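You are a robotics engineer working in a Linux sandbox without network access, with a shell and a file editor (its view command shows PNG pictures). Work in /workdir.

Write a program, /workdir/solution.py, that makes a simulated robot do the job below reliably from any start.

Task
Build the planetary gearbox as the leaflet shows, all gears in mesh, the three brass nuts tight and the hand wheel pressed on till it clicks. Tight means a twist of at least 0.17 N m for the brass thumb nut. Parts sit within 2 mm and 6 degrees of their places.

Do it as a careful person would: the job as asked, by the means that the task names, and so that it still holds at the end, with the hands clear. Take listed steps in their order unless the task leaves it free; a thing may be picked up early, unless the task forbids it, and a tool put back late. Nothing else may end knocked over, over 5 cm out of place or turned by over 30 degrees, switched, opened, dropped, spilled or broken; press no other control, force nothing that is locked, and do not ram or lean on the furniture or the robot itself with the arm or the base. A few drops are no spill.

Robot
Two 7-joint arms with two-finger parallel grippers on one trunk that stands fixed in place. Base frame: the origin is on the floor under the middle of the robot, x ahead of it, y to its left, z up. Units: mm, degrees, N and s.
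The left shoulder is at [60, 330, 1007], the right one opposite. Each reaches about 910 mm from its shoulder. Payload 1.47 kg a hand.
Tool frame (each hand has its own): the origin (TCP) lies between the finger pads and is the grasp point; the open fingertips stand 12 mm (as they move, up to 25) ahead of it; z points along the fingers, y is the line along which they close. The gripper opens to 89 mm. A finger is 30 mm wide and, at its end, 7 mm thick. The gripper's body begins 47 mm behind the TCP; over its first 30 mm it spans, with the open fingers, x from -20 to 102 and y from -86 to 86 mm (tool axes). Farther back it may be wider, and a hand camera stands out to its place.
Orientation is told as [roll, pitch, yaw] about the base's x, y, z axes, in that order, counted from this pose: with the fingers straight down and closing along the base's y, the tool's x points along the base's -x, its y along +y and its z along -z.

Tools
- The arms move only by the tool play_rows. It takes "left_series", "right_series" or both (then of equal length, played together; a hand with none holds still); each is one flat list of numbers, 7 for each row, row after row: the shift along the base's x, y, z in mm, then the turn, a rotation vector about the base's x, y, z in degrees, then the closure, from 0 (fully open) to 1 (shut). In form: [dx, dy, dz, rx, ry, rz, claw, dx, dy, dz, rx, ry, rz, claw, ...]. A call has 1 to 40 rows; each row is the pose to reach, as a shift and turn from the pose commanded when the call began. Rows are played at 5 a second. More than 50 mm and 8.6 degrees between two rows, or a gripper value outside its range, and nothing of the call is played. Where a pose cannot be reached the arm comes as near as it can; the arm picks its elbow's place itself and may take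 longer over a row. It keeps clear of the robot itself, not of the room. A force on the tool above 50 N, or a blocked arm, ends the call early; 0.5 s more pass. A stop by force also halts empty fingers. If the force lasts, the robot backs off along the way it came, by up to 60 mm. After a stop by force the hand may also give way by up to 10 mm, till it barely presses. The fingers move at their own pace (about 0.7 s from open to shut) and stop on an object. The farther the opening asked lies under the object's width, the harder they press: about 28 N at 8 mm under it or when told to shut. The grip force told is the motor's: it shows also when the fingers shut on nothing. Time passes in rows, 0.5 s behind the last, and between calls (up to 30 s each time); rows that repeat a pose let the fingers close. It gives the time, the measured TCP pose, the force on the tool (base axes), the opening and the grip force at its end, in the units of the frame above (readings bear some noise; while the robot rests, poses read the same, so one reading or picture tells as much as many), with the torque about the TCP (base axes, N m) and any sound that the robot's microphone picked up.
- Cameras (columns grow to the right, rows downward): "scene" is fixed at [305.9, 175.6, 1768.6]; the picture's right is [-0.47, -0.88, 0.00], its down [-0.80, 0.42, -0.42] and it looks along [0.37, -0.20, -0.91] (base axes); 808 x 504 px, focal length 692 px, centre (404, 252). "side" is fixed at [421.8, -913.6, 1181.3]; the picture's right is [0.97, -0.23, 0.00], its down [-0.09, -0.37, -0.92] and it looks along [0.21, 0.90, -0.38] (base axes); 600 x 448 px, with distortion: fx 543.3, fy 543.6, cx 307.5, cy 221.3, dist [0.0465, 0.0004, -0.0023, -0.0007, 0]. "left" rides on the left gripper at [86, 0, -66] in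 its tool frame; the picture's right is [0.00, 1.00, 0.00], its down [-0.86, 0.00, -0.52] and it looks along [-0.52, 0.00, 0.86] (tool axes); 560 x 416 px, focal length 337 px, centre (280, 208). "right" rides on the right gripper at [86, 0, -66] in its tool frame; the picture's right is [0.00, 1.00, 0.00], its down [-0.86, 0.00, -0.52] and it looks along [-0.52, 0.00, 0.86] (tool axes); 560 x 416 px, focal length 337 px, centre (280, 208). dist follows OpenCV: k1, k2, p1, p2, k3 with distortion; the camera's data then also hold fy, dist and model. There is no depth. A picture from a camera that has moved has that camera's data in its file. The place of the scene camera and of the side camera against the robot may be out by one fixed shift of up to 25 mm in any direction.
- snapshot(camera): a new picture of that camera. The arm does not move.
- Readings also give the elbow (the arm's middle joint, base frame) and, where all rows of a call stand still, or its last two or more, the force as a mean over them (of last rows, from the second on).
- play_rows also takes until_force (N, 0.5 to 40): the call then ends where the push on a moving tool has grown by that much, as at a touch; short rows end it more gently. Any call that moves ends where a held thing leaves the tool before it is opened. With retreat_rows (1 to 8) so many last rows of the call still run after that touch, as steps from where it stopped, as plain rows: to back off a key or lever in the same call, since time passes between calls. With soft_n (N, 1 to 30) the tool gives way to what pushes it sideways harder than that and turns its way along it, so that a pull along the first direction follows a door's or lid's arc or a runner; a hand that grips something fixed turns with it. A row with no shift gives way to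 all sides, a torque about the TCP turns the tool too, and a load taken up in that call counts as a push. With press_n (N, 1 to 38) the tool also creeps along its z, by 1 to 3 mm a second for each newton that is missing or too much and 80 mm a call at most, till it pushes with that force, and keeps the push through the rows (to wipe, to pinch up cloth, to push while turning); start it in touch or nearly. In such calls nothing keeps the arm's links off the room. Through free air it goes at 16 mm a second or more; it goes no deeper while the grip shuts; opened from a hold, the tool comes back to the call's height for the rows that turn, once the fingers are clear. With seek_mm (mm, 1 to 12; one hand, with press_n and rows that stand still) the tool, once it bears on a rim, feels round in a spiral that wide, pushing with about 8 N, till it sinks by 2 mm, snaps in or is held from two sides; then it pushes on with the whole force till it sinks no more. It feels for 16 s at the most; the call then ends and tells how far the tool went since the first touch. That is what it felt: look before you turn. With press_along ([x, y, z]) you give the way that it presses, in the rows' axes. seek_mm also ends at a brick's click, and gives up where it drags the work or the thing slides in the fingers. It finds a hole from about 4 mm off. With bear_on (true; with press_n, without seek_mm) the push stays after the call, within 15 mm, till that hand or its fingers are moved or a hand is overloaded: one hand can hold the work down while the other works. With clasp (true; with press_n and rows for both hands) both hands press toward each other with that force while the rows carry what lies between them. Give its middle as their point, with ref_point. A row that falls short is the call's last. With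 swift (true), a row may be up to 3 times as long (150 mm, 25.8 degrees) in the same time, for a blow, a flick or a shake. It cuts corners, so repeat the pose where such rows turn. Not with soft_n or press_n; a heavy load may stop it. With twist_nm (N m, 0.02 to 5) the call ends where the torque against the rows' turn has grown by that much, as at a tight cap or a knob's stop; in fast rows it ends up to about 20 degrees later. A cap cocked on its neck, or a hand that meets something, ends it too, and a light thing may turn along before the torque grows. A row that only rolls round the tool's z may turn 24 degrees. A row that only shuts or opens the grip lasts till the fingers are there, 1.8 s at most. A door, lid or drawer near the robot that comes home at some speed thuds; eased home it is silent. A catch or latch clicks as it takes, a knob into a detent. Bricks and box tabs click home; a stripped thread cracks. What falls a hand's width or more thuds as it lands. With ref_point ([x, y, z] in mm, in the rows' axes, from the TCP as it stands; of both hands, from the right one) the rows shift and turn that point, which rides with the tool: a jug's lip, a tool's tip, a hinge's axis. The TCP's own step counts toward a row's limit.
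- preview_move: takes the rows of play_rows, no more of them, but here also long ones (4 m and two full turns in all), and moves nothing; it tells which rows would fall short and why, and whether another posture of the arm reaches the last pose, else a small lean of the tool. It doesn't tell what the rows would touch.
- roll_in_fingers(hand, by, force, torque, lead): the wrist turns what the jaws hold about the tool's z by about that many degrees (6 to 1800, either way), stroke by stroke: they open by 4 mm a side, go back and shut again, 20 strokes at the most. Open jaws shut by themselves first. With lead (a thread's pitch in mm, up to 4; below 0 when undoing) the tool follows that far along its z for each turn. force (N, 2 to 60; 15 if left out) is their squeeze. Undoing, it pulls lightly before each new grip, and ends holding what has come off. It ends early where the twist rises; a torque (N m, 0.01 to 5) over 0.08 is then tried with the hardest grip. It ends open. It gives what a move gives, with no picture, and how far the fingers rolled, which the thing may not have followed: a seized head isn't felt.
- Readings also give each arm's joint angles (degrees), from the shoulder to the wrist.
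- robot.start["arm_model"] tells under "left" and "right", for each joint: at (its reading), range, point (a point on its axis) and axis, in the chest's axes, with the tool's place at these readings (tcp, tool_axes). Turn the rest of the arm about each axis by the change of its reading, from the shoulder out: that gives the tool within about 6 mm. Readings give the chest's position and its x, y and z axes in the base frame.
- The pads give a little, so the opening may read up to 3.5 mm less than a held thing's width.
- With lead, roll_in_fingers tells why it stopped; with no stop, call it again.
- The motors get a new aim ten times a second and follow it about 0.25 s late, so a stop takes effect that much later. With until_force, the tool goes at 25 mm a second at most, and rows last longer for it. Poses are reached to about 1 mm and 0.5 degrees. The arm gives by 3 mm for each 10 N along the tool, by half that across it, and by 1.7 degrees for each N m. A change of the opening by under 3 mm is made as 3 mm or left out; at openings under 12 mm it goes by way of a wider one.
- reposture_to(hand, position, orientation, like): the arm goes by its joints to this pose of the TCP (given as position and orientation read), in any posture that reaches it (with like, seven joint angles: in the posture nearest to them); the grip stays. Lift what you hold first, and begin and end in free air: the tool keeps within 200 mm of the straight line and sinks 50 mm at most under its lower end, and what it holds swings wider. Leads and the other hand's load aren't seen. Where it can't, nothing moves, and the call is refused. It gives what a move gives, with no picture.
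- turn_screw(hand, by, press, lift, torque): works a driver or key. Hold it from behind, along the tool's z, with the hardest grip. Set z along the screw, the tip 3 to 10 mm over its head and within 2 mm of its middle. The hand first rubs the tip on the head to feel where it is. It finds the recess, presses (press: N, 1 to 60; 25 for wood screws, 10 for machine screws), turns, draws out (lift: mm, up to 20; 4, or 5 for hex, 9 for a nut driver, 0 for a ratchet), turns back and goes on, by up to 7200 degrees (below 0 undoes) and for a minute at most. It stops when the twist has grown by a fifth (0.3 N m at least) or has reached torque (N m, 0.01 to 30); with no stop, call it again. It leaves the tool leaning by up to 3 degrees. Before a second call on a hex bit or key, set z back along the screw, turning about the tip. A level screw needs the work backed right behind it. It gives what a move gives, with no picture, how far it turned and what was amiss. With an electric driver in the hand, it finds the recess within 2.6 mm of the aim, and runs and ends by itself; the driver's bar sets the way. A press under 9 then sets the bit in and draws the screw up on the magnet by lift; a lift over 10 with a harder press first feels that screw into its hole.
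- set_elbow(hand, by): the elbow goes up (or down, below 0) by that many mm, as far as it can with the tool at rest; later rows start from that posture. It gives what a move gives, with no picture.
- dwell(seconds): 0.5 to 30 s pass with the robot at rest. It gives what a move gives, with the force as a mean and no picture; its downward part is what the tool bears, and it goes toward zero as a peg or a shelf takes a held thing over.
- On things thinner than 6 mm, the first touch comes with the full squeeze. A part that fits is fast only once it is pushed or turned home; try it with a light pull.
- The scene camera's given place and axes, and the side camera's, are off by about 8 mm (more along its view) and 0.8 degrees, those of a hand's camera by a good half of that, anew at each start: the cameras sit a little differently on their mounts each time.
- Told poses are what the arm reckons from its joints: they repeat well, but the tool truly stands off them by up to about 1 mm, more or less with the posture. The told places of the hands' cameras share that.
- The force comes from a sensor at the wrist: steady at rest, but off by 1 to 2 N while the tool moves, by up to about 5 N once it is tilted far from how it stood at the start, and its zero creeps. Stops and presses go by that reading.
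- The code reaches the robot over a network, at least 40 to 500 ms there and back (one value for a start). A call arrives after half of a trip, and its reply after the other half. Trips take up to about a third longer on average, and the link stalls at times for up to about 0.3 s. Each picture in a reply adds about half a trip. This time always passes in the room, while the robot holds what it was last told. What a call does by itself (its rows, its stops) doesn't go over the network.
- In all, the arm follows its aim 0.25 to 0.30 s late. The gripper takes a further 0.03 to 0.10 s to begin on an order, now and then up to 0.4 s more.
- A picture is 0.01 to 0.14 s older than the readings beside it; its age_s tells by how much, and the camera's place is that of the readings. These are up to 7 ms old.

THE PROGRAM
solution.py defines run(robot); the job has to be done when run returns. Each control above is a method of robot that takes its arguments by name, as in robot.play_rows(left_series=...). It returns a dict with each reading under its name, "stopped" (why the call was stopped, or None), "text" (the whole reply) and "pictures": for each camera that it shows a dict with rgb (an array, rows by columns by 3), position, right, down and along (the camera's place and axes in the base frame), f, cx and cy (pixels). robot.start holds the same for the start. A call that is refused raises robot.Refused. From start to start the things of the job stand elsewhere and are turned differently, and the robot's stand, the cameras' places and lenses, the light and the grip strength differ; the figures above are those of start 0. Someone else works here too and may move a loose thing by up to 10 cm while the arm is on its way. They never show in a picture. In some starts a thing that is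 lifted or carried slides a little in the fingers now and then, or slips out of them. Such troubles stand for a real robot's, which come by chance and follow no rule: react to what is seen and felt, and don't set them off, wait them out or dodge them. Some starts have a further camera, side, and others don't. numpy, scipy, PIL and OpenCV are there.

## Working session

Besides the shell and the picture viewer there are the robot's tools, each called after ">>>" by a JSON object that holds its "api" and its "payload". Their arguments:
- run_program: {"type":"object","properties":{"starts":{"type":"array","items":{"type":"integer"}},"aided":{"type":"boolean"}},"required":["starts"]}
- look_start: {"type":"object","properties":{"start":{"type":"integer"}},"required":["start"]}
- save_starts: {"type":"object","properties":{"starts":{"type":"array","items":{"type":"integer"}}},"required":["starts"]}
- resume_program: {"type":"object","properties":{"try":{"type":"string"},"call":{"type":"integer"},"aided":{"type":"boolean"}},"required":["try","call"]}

Start 0 reads:
clock: 0.0
left_position: [375.1, 112.5, 1106.9]
left_orientation: [-0.1, 0.0, 0.0]
left_wrist_force: [0.0, 0.0, 0.0]
left_moment: [0.0, 0.0, 0.0]
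left_finger_gap: 88.8
left_gripper_force: 0.0
left_joint angles: [51.7, -18.7, -13.9, 112.2, -4.3, 85.9, -141.1]
left_elbow: [42.0, 373.1, 1300.9]
right_position: [352.0, -171.5, 1099.1]
right_orientation: [0.1, -0.1, 0.0]
right_wrist_force: [0.1, 0.3, 0.0]
right_moment: [-0.04, 0.01, 0.0]
right_finger_gap: 88.8
right_gripper_force: 0.1
right_joint angles: [63.1, -31.8, -24.7, 121.3, -12.7, 88.0, -137.9]
right_elbow: [28.1, -440.9, 1281.1]
chest position: [-0.0, -0.0, 1007.1]
chest axes: [[1.0, 0.0, 0.0], [0.0, 1.0, 0.0], [0.0, 0.0, 1.0]]
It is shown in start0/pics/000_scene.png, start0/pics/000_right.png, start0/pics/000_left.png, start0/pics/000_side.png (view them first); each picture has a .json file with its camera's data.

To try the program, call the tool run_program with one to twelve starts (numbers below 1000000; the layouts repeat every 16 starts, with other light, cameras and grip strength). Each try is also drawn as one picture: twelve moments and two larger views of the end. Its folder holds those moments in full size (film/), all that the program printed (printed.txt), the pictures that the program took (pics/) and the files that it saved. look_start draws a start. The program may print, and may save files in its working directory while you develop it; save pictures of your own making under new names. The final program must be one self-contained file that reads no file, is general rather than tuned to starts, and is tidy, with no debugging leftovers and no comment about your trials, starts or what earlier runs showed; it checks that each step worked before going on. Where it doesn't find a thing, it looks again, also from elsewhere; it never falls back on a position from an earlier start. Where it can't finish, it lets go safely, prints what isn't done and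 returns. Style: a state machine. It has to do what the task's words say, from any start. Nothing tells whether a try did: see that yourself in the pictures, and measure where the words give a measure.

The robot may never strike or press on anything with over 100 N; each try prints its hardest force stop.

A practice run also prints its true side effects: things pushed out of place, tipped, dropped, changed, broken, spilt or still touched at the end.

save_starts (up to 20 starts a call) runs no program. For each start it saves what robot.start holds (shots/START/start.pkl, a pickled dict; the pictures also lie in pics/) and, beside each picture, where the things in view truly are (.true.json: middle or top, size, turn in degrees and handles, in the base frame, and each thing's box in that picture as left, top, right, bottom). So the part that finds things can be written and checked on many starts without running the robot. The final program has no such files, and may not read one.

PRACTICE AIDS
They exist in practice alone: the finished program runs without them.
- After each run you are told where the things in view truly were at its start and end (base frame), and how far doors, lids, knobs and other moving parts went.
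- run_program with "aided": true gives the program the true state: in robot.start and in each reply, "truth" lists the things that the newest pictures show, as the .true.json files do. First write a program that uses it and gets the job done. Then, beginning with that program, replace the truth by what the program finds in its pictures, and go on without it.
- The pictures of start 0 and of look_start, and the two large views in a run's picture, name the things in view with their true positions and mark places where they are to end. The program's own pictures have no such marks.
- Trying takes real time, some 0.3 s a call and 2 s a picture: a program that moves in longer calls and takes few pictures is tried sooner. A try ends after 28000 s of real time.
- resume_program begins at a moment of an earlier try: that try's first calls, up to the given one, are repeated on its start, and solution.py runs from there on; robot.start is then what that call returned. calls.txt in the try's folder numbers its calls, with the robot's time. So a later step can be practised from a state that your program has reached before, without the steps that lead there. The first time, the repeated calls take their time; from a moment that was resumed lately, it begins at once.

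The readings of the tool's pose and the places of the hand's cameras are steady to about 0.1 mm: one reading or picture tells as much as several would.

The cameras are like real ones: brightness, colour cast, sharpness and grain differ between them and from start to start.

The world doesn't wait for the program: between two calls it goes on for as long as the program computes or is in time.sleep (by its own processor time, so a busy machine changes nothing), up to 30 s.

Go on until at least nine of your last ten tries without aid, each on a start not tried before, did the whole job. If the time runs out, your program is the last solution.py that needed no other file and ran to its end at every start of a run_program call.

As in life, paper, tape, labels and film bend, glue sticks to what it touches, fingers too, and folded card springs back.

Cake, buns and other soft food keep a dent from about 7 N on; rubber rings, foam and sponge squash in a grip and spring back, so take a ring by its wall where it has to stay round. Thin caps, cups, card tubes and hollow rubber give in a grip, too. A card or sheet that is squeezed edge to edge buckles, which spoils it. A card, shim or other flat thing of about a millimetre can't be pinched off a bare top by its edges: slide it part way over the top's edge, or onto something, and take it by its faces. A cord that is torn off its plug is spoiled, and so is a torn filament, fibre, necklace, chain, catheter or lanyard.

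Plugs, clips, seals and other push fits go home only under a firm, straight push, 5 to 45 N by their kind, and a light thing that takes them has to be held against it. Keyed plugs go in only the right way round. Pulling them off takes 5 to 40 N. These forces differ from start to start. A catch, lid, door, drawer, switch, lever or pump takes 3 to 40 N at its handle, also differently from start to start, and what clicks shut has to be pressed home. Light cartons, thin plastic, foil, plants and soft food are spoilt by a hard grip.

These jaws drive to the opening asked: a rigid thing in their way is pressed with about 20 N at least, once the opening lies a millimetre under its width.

```bash
cd /workdir; ls -laR . | head -60; nproc; free -g; python3 -c "import numpy, scipy, cv2, PIL; print(numpy.__version__, scipy.__version__, cv2.__version__, PIL.__version__)"; python3 --version; pip list 2>/dev/null
```

```text
.:
total 16
drwxr-xr-x  4 agent agent 4096 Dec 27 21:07 .
drwxr-xr-x 22 root  root  4096 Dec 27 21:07 ..
drwxr-xr-x  2 agent agent 4096 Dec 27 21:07 pics
drwxr-xr-x  3 agent agent 4096 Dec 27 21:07 start0

./pics:
total 8
drwxr-xr-x 2 agent agent 4096 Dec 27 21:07 .
drwxr-xr-x 4 agent agent 4096 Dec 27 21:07 ..

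./start0:
total 12
drwxr-xr-x 3 agent agent 4096 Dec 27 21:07 .
drwxr-xr-x 4 agent agent 4096 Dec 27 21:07 ..
drwxr-xr-x 2 agent agent 4096 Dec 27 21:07 pics

./start0/pics:
total 1720
drwxr-xr-x 2 agent agent   4096 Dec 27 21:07 .
drwxr-xr-x 3 agent agent   4096 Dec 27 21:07 ..
-rw-r--r-- 1 agent agent    193 Jan  1  1970 000_left.json
-rw-r--r-- 1 agent agent 346666 Jan  1  1970 000_left.png
-rw-r--r-- 1 agent agent    193 Jan  1  1970 000_right.json
-rw-r--r-- 1 agent agent 303345 Jan  1  1970 000_right.png
-rw-r--r-- 1 agent agent    197 Jan  1  1970 000_scene.json
-rw-r--r-- 1 agent agent 628586 Jan  1  1970 000_scene.png
-rw-r--r-- 1 agent agent    275 Jan  1  1970 000_side.json
-rw-r--r-- 1 agent agent 449897 Jan  1  1970 000_side.png
2
               total        used        free      shared  buff/cache   available
Mem:               3           0           3           0           0           3
Swap:              0           0           0
2.3.5 1.16.1 4.12.0 12.3.0
Python 3.13.15
```

View /workdir/start0/pics/000_scene.png

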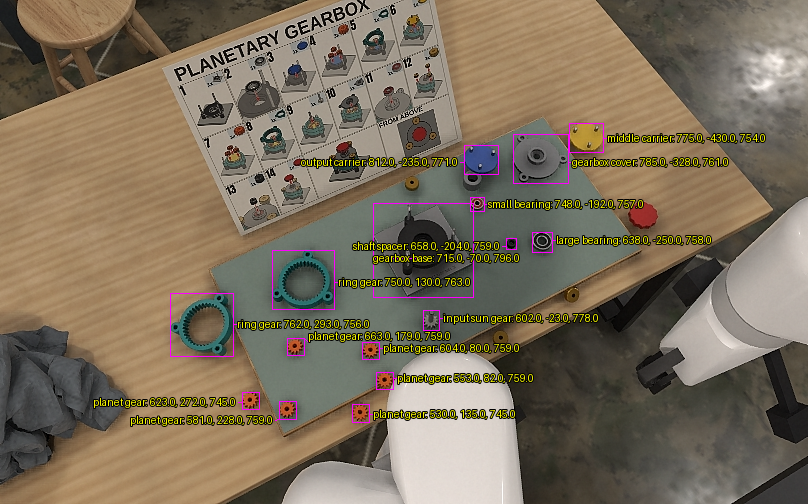

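View /workdir/start0/pics/000_right.png

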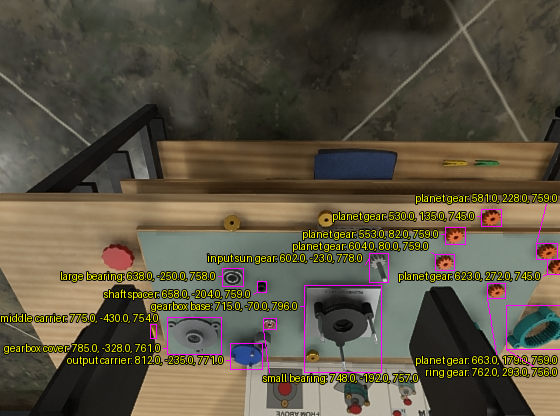

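View /workdir/start0/pics/000_left.png

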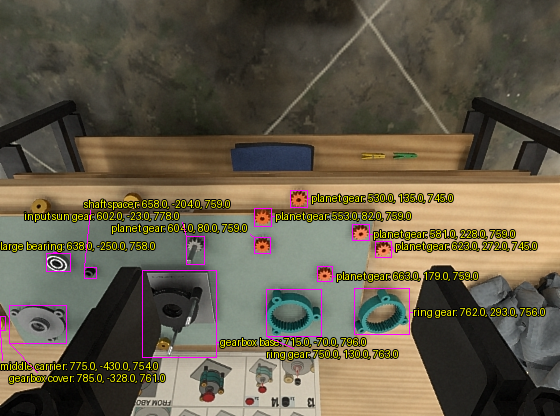

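View /workdir/start0/pics/000_side.png

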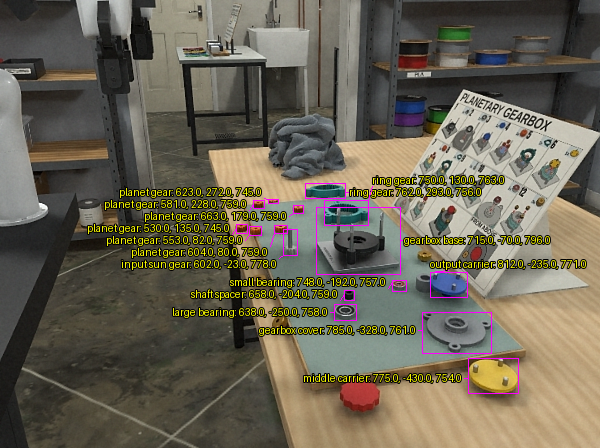

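>>> {"api": "save_starts", "payload": {"starts": [0,1,2,3,4,5,6,7,8,9,10,11,12,13,14,15]}}

```text
shots/0: start.pkl, pics/000_scene.true.json, pics/000_right.true.json, pics/000_left.true.json, pics/000_side.true.json
shots/1: start.pkl, pics/000_scene.true.json, pics/000_right.true.json, pics/000_left.true.json, pics/000_side.true.json
shots/2: start.pkl, pics/000_scene.true.json, pics/000_right.true.json, pics/000_left.true.json, pics/000_side.true.json
shots/3: start.pkl, pics/000_scene.true.json, pics/000_right.true.json, pics/000_left.true.json, pics/000_side.true.json
shots/4: start.pkl, pics/000_scene.true.json, pics/000_right.true.json, pics/000_left.true.json, pics/000_side.true.json
shots/5: start.pkl, pics/000_scene.true.json, pics/000_right.true.json, pics/000_left.true.json, pics/000_side.true.json
shots/6: start.pkl, pics/000_scene.true.json, pics/000_right.true.json, pics/000_left.true.json, pics/000_side.true.json
shots/7: start.pkl, pics/000_scene.true.json, pics/000_right.true.json, pics/000_left.true.json, pics/000_side.true.json
shots/8: start.pkl, pics/000_scene.true.json, pics/000_right.true.json, pics/000_left.true.json, pics/000_side.true.json
shots/9: start.pkl, pics/000_scene.true.json, pics/000_right.true.json, pics/000_left.true.json, pics/000_side.true.json
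shots/10: start.pkl, pics/000_scene.true.json, pics/000_right.true.json, pics/000_left.true.json, pics/000_side.true.json
shots/11: start.pkl, pics/000_scene.true.json, pics/000_right.true.json, pics/000_left.true.json, pics/000_side.true.json
shots/12: start.pkl, pics/000_scene.true.json, pics/000_right.true.json, pics/000_left.true.json, pics/000_side.true.json
shots/13: start.pkl, pics/000_scene.true.json, pics/000_right.true.json, pics/000_left.true.json, pics/000_side.true.json
shots/14: start.pkl, pics/000_scene.true.json, pics/000_right.true.json, pics/000_left.true.json, pics/000_side.true.json
shots/15: start.pkl, pics/000_scene.true.json, pics/000_right.true.json, pics/000_left.true.json, pics/000_side.true.json
```

```bash
cd /workdir; cat start0/pics/*.json; ls -R shots | head -40
```

```text
{"position": [288.9, 112.4, 1173.9], "right": [0.0008, 1.0, -0.0008], "down": [0.855, -0.0003, 0.5185], "along": [0.5185, -0.0012, -0.855], "f": 337.2, "cx": 280.0, "cy": 208.0, "age_s": 0.026}{"position": [265.5, -171.1, 1165.1], "right": [0.0017, 1.0, 0.0028], "down": [0.8541, -0.003, 0.5201], "along": [0.5201, 0.0014, -0.8541], "f": 337.2, "cx": 280.0, "cy": 208.0, "age_s": 0.024}{"position": [305.9, 175.6, 1768.6], "right": [-0.4663, -0.8846, 0.0], "down": [-0.8032, 0.4234, -0.4191], "along": [0.3708, -0.1954, -0.9079], "f": 692.4, "cx": 404.0, "cy": 252.0, "age_s": 0.033}{"position": [421.8, -913.6, 1181.3], "right": [0.9736, -0.2281, 0.0], "down": [-0.0867, -0.3703, -0.9249], "along": [0.211, 0.9005, -0.3803], "f": 543.3, "cx": 307.5, "cy": 221.3, "fy": 543.6, "dist": [0.0465, 0.0004, -0.0023, -0.0007, 0], "model": "radial", "age_s": 0.019}shots:
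0
1
10
11
12
13
14
15
2
3
4
5
6
7
8
9

shots/0:
pics
start.pkl

shots/0/pics:
000_left.json
000_left.png
000_left.true.json
000_right.json
000_right.png
000_right.true.json
000_scene.json
000_scene.png
000_scene.true.json
000_side.json
000_side.png
000_side.true.json

shots/1:
pics
start.pkl
```

```bash
cd /workdir; cat shots/0/pics/000_scene.true.json; echo; python3 -c "
import pickle
s=pickle.load(open('shots/0/start.pkl','rb'))
for k,v in s.items():
    if k=='pictures':
        for c,p in v.items(): print(c,{kk:(vv if kk!='rgb' else vv.shape) for kk,vv in p.items()})
    else: print(k,v)
"
```

```text
{"time_s": 0.0, "things": [{"name": "gearbox base", "centre": [715.0, -70.0, 796.0], "size": [120.0, 120.0, 85.0], "yaw": -90.0, "tilt": 0, "foot_top_z": [754.0, 839.0], "box": [373, 203, 473, 297]}, {"name": "large bearing", "centre": [638.0, -250.0, 758.0], "size": [32.0, 32.0, 8.0], "yaw": -5.0, "tilt": 0, "foot_top_z": [754.0, 762.0], "box": [532, 232, 552, 252]}, {"name": "output carrier", "centre": [812.0, -235.0, 771.0], "size": [58.0, 58.0, 34.0], "yaw": -98.0, "tilt": 4, "foot_top_z": [752.0, 791.0], "box": [464, 145, 498, 174]}, {"name": "middle carrier", "centre": [775.0, -430.0, 754.0], "size": [58.0, 58.0, 28.0], "yaw": -84.0, "tilt": 0, "foot_top_z": [740.0, 768.0], "box": [569, 123, 603, 152]}, {"name": "planet gear", "centre": [553.0, 82.0, 759.0], "size": [25.0, 25.0, 11.0], "yaw": -173.0, "tilt": 0, "foot_top_z": [754.0, 765.0], "box": [376, 372, 393, 389]}, {"name": "planet gear", "centre": [663.0, 179.0, 759.0], "size": [25.0, 25.0, 11.0], "yaw": 100.0, "tilt": 0, "foot_top_z": [754.0, 765.0], "box": [287, 338, 304, 355]}, {"name": "planet gear", "centre": [530.0, 135.0, 745.0], "size": [25.0, 25.0, 11.0], "yaw": 161.0, "tilt": 0, "foot_top_z": [740.0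, 751.0], "box": [352, 404, 369, 422]}, {"name": "planet gear", "centre": [623.0, 272.0, 745.0], "size": [25.0, 25.0, 11.0], "yaw": -153.0, "tilt": 0, "foot_top_z": [740.0, 751.0], "box": [242, 392, 259, 409]}, {"name": "planet gear", "centre": [581.0, 228.0, 759.0], "size": [25.0, 25.0, 11.0], "yaw": 10.0, "tilt": 0, "foot_top_z": [754.0, 765.0], "box": [279, 401, 296, 419]}, {"name": "planet gear", "centre": [604.0, 80.0, 759.0], "size": [25.0, 25.0, 11.0], "yaw": -5.0, "tilt": 0, "foot_top_z": [754.0, 765.0], "box": [362, 342, 379, 359]}, {"name": "ring gear", "centre": [762.0, 293.0, 756.0], "size": [96.0, 95.0, 18.0], "yaw": -24.0, "tilt": 9, "foot_top_z": [737.0, 776.0], "box": [170, 293, 233, 356]}, {"name": "ring gear", "centre": [750.0, 130.0, 763.0], "size": [96.0, 95.0, 18.0], "yaw": -1.0, "tilt": 0, "foot_top_z": [754.0, 772.0], "box": [272, 250, 334, 309]}, {"name": "input sun gear", "centre": [602.0, -23.0, 778.0], "size": [25.0, 25.0, 49.0], "yaw": 128.0, "tilt": 0, "foot_top_z": [754.0, 803.0], "box": [423, 310, 439, 330]}, {"name": "gearbox cover", "centre": [785.0, -328.0, 761.0], "size": [96.0, 94.0, 15.0], "yaw": -90.0, "tilt": 0, "foot_top_z": [754.0, 769.0], "box": [513, 134, 568, 183]}, {"name": "small bearing", "centre": [748.0, -192.0, 757.0], "size": [22.0, 22.0, 7.0], "yaw": -41.0, "tilt": 0, "foot_top_z": [754.0, 761.0], "box": [470, 197, 484, 211]}, {"name": "shaft spacer", "centre": [658.0, -204.0, 759.0], "size": [15.0, 15.0, 10.0], "yaw": -68.0, "tilt": 0, "foot_top_z": [754.0, 764.0], "box": [506, 238, 516, 249]}]}
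stopped None
text clock: 0.0
left_position: [375.1, 112.5, 1106.9]
left_orientation: [-0.1, 0.0, 0.0]
left_wrist_force: [0.0, 0.0, 0.0]
left_moment: [0.0, 0.0, 0.0]
left_finger_gap: 88.8
left_gripper_force: 0.0
left_joint angles: [51.7, -18.7, -13.9, 112.2, -4.3, 85.9, -141.1]
left_elbow: [42.0, 373.1, 1300.9]
right_position: [352.0, -171.5, 1099.1]
right_orientation: [0.1, -0.1, 0.0]
right_wrist_force: [0.1, 0.3, 0.0]
right_moment: [-0.04, 0.01, 0.0]
right_finger_gap: 88.8
right_gripper_force: 0.1
right_joint angles: [63.1, -31.8, -24.7, 121.3, -12.7, 88.0, -137.9]
right_elbow: [28.1, -440.9, 1281.1]
chest position: [-0.0, -0.0, 1007.1]
chest axes: [[1.0, 0.0, 0.0], [0.0, 1.0, 0.0], [0.0, 0.0, 1.0]]
clock 0.0
left_position [375.1, 112.5, 1106.9]
left_orientation [-0.1, 0.0, 0.0]
left_wrist_force [0.0, 0.0, 0.0]
left_moment [0.0, 0.0, 0.0]
left_finger_gap 88.8
left_gripper_force 0.0
left_joint angles [51.7, -18.7, -13.9, 112.2, -4.3, 85.9, -141.1]
left_elbow [42.0, 373.1, 1300.9]
right_position [352.0, -171.5, 1099.1]
right_orientation [0.1, -0.1, 0.0]
right_wrist_force [0.1, 0.3, 0.0]
right_moment [-0.04, 0.01, 0.0]
right_finger_gap 88.8
right_gripper_force 0.1
right_joint angles [63.1, -31.8, -24.7, 121.3, -12.7, 88.0, -137.9]
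right_elbow [28.1, -440.9, 1281.1]
chest position [-0.0, -0.0, 1007.1]
chest axes [[1.0, 0.0, 0.0], [0.0, 1.0, 0.0], [0.0, 0.0, 1.0]]
scene {'position': array([ 305.9,  175.6, 1768.6]), 'right': array([-0.4663, -0.8846,  0.    ]), 'down': array([-0.8032,  0.4234, -0.4191]), 'along': array([ 0.3708, -0.1954, -0.9079]), 'f': 692.4, 'cx': 404.0, 'cy': 252.0, 'age_s': 0.033, 'rgb': (504, 808, 3)}
right {'position': array([ 265.5, -171.1, 1165.1]), 'right': array([0.0017, 1.    , 0.0028]), 'down': array([ 0.8541, -0.003 ,  0.5201]), 'along': array([ 0.5201,  0.0014, -0.8541]), 'f': 337.2, 'cx': 280.0, 'cy': 208.0, 'age_s': 0.024, 'rgb': (416, 560, 3)}
left {'position': array([ 288.9,  112.4, 1173.9]), 'right': array([ 8.e-04,  1.e+00, -8.e-04]), 'down': array([ 8.550e-01, -3.000e-04,  5.185e-01]), 'along': array([ 0.5185, -0.0012, -0.855 ]), 'f': 337.2, 'cx': 280.0, 'cy': 208.0, 'age_s': 0.026, 'rgb': (416, 560, 3)}
side {'position': array([ 421.8, -913.6, 1181.3]), 'right': array([ 0.9736, -0.2281,  0.    ]), 'down': array([-0.0867, -0.3703, -0.9249]), 'along': array([ 0.211 ,  0.9005, -0.3803]), 'f': 543.3, 'cx': 307.5, 'cy': 221.3, 'fy': 543.6, 'dist': array([ 0.0465,  0.0004, -0.0023, -0.0007,  0.    ]), 'model': 'radial', 'age_s': 0.019, 'rgb': (448, 600, 3)}
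arm_model {'left': {'at': [51.7, -18.66, -13.89, 112.2, -4.35, 85.91, -141.14], 'range': [[-175.0, 175.0], [-116.0, 118.0], [-175.0, 175.0], [-3.0, 181.0], [-175.0, 175.0], [-95.0, 178.0], [-175.0, 175.0]], 'point': [[60.0, 330.0, 0.0], [60.0, 330.0, 0.0], [1.9, 403.6, 277.6], [41.7, 373.5, 293.9], [315.9, 160.5, 346.9], [315.9, 160.5, 346.9], [375.1, 112.7, 249.9]], 'axis': [[0.0, 0.0, -1.0], [0.7847, 0.6198, 0.0], [0.1983, -0.251, -0.9475], [0.6209, 0.7801, -0.0768], [-0.7771, 0.6254, 0.0704], [0.6269, 0.7791, -0.0012], [0.0, 0.0015, 1.0]], 'slides': [False, False, False, False, False, False, False], 'tcp': [375.1, 112.5, 100.1], 'tool_axes': [[-1.0, -0.0006, 0.0], [-0.0006, 1.0, -0.0015], [0.0, -0.0015, -1.0]]}, 'right': {'at': [63.06, -31.77, -24.73, 121.27, -12.7, 87.98, -137.88], 'range': [[-175.0, 175.0], [-116.0, 118.0], [-175.0, 175.0], [-3.0, 181.0], [-175.0, 175.0], [-95.0, 178.0], [-175.0, 175.0]], 'point': [[60.0, -330.0, 0.0], [60.0, -330.0, 0.0], [-9.9, -467.5, 249.1], [28.0, -441.4, 274.2], [295.3, -222.9, 338.6], [295.3, -222.9, 338.6], [351.9, -171.7, 241.8]], 'axis': [[0.0, 0.0, 1.0], [-0.8915, 0.453, 0.0], [-0.2386, -0.4694, 0.8501], [-0.6486, 0.7286, 0.2203], [0.7416, 0.67, -0.0325], [-0.6704, 0.742, 0.0006], [0.0017, 0.0023, -1.0]], 'slides': [False, False, False, False, False, False, False], 'tcp': [352.1, -171.4, 92.0], 'tool_axes': [[-1.0, 0.0003, -0.0017], [0.0003, 1.0, 0.0023], [0.0017, 0.0023, -1.0]]}}
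```

```bash
cd /workdir; python3 -c "
from PIL import Image
im=Image.open('shots/0/pics/000_scene.png').crop((150,0,480,250)).resize((1320,1000),Image.LANCZOS); im.save('/tmp/a.png')
"
```

```text
(no output)
```

View /tmp/a.png

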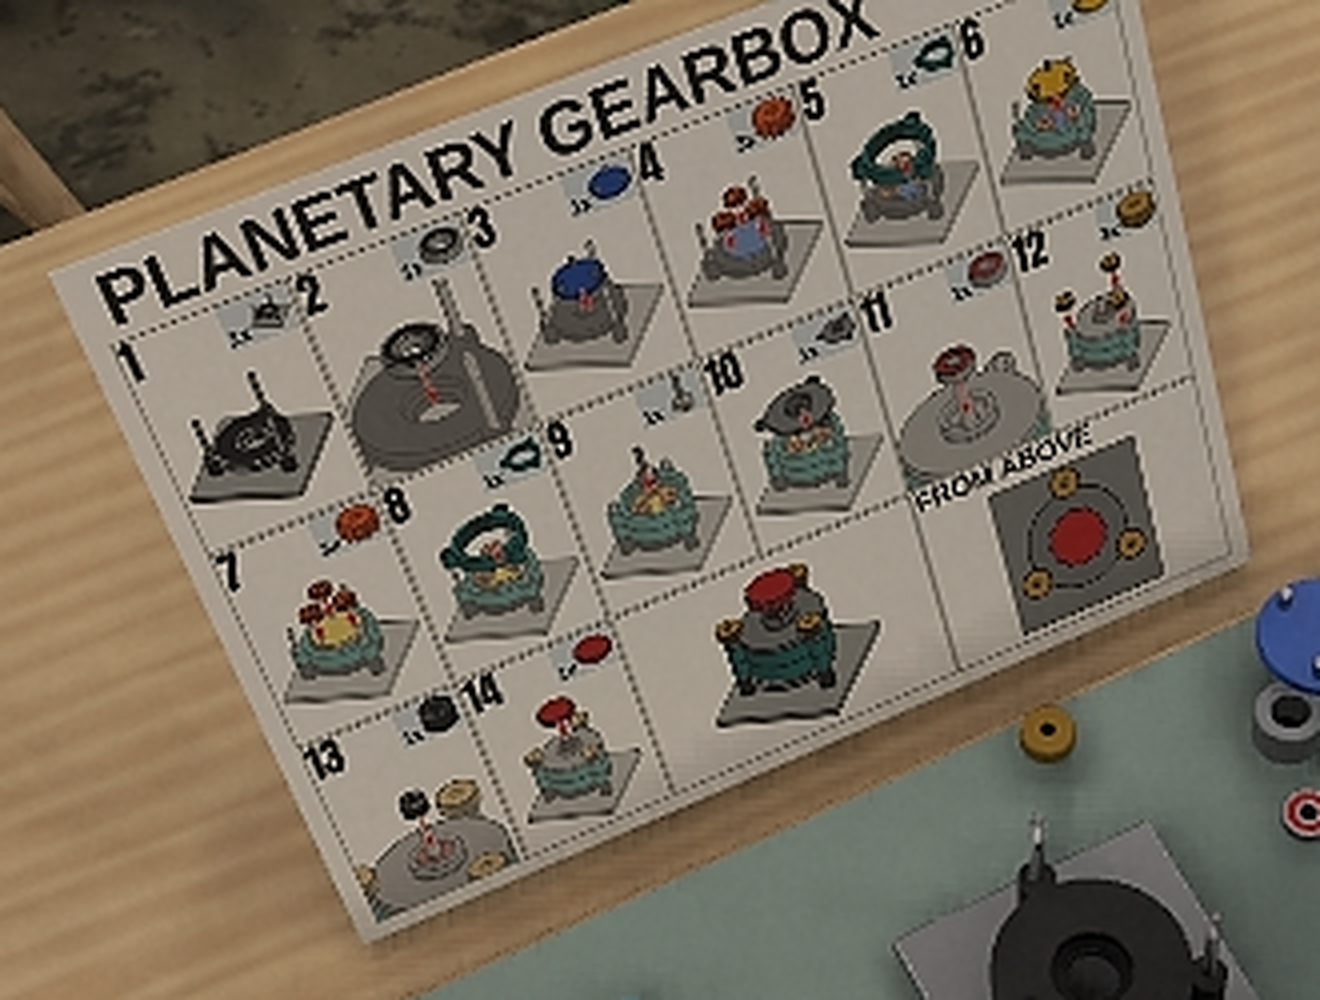

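```bash
cd /workdir; mkdir -p dev; python3 -c "
from PIL import Image
for k in range(4):
    M=Image.new('RGB',(1616,1008))
    for i in range(4):
        im=Image.open(f'shots/{k*4+i}/pics/000_scene.png'); print(im.size)
        M.paste(im,((i%2)*808,(i//2)*504))
    M.save(f'/tmp/m{k}.png')
"
python3 - <<'E'
import json,pickle,glob
for s in range(16):
    st=pickle.load(open(f'/workdir/shots/{s}/start.pkl','rb'))
    print('== start',s,st['left_position'],st['right_position'],st['chest position'],[ (c,st[c]['rgb'].shape,st[c]['f'],st[c]['position'].tolist()) for c in ('scene','side') if c in st], st['left']['f'], st['right']['f'],st['left']['rgb'].shape)
E
```

```text
(808, 504)
(808, 504)
(808, 504)
(808, 504)
(808, 504)
(808, 504)
(808, 504)
(808, 504)
(808, 504)
(808, 504)
(808, 504)
(808, 504)
(808, 504)
(808, 504)
(808, 504)
(808, 504)Traceback (most recent call last):
  File "<stdin>", line 4, in <module>
KeyError: 'left'
```

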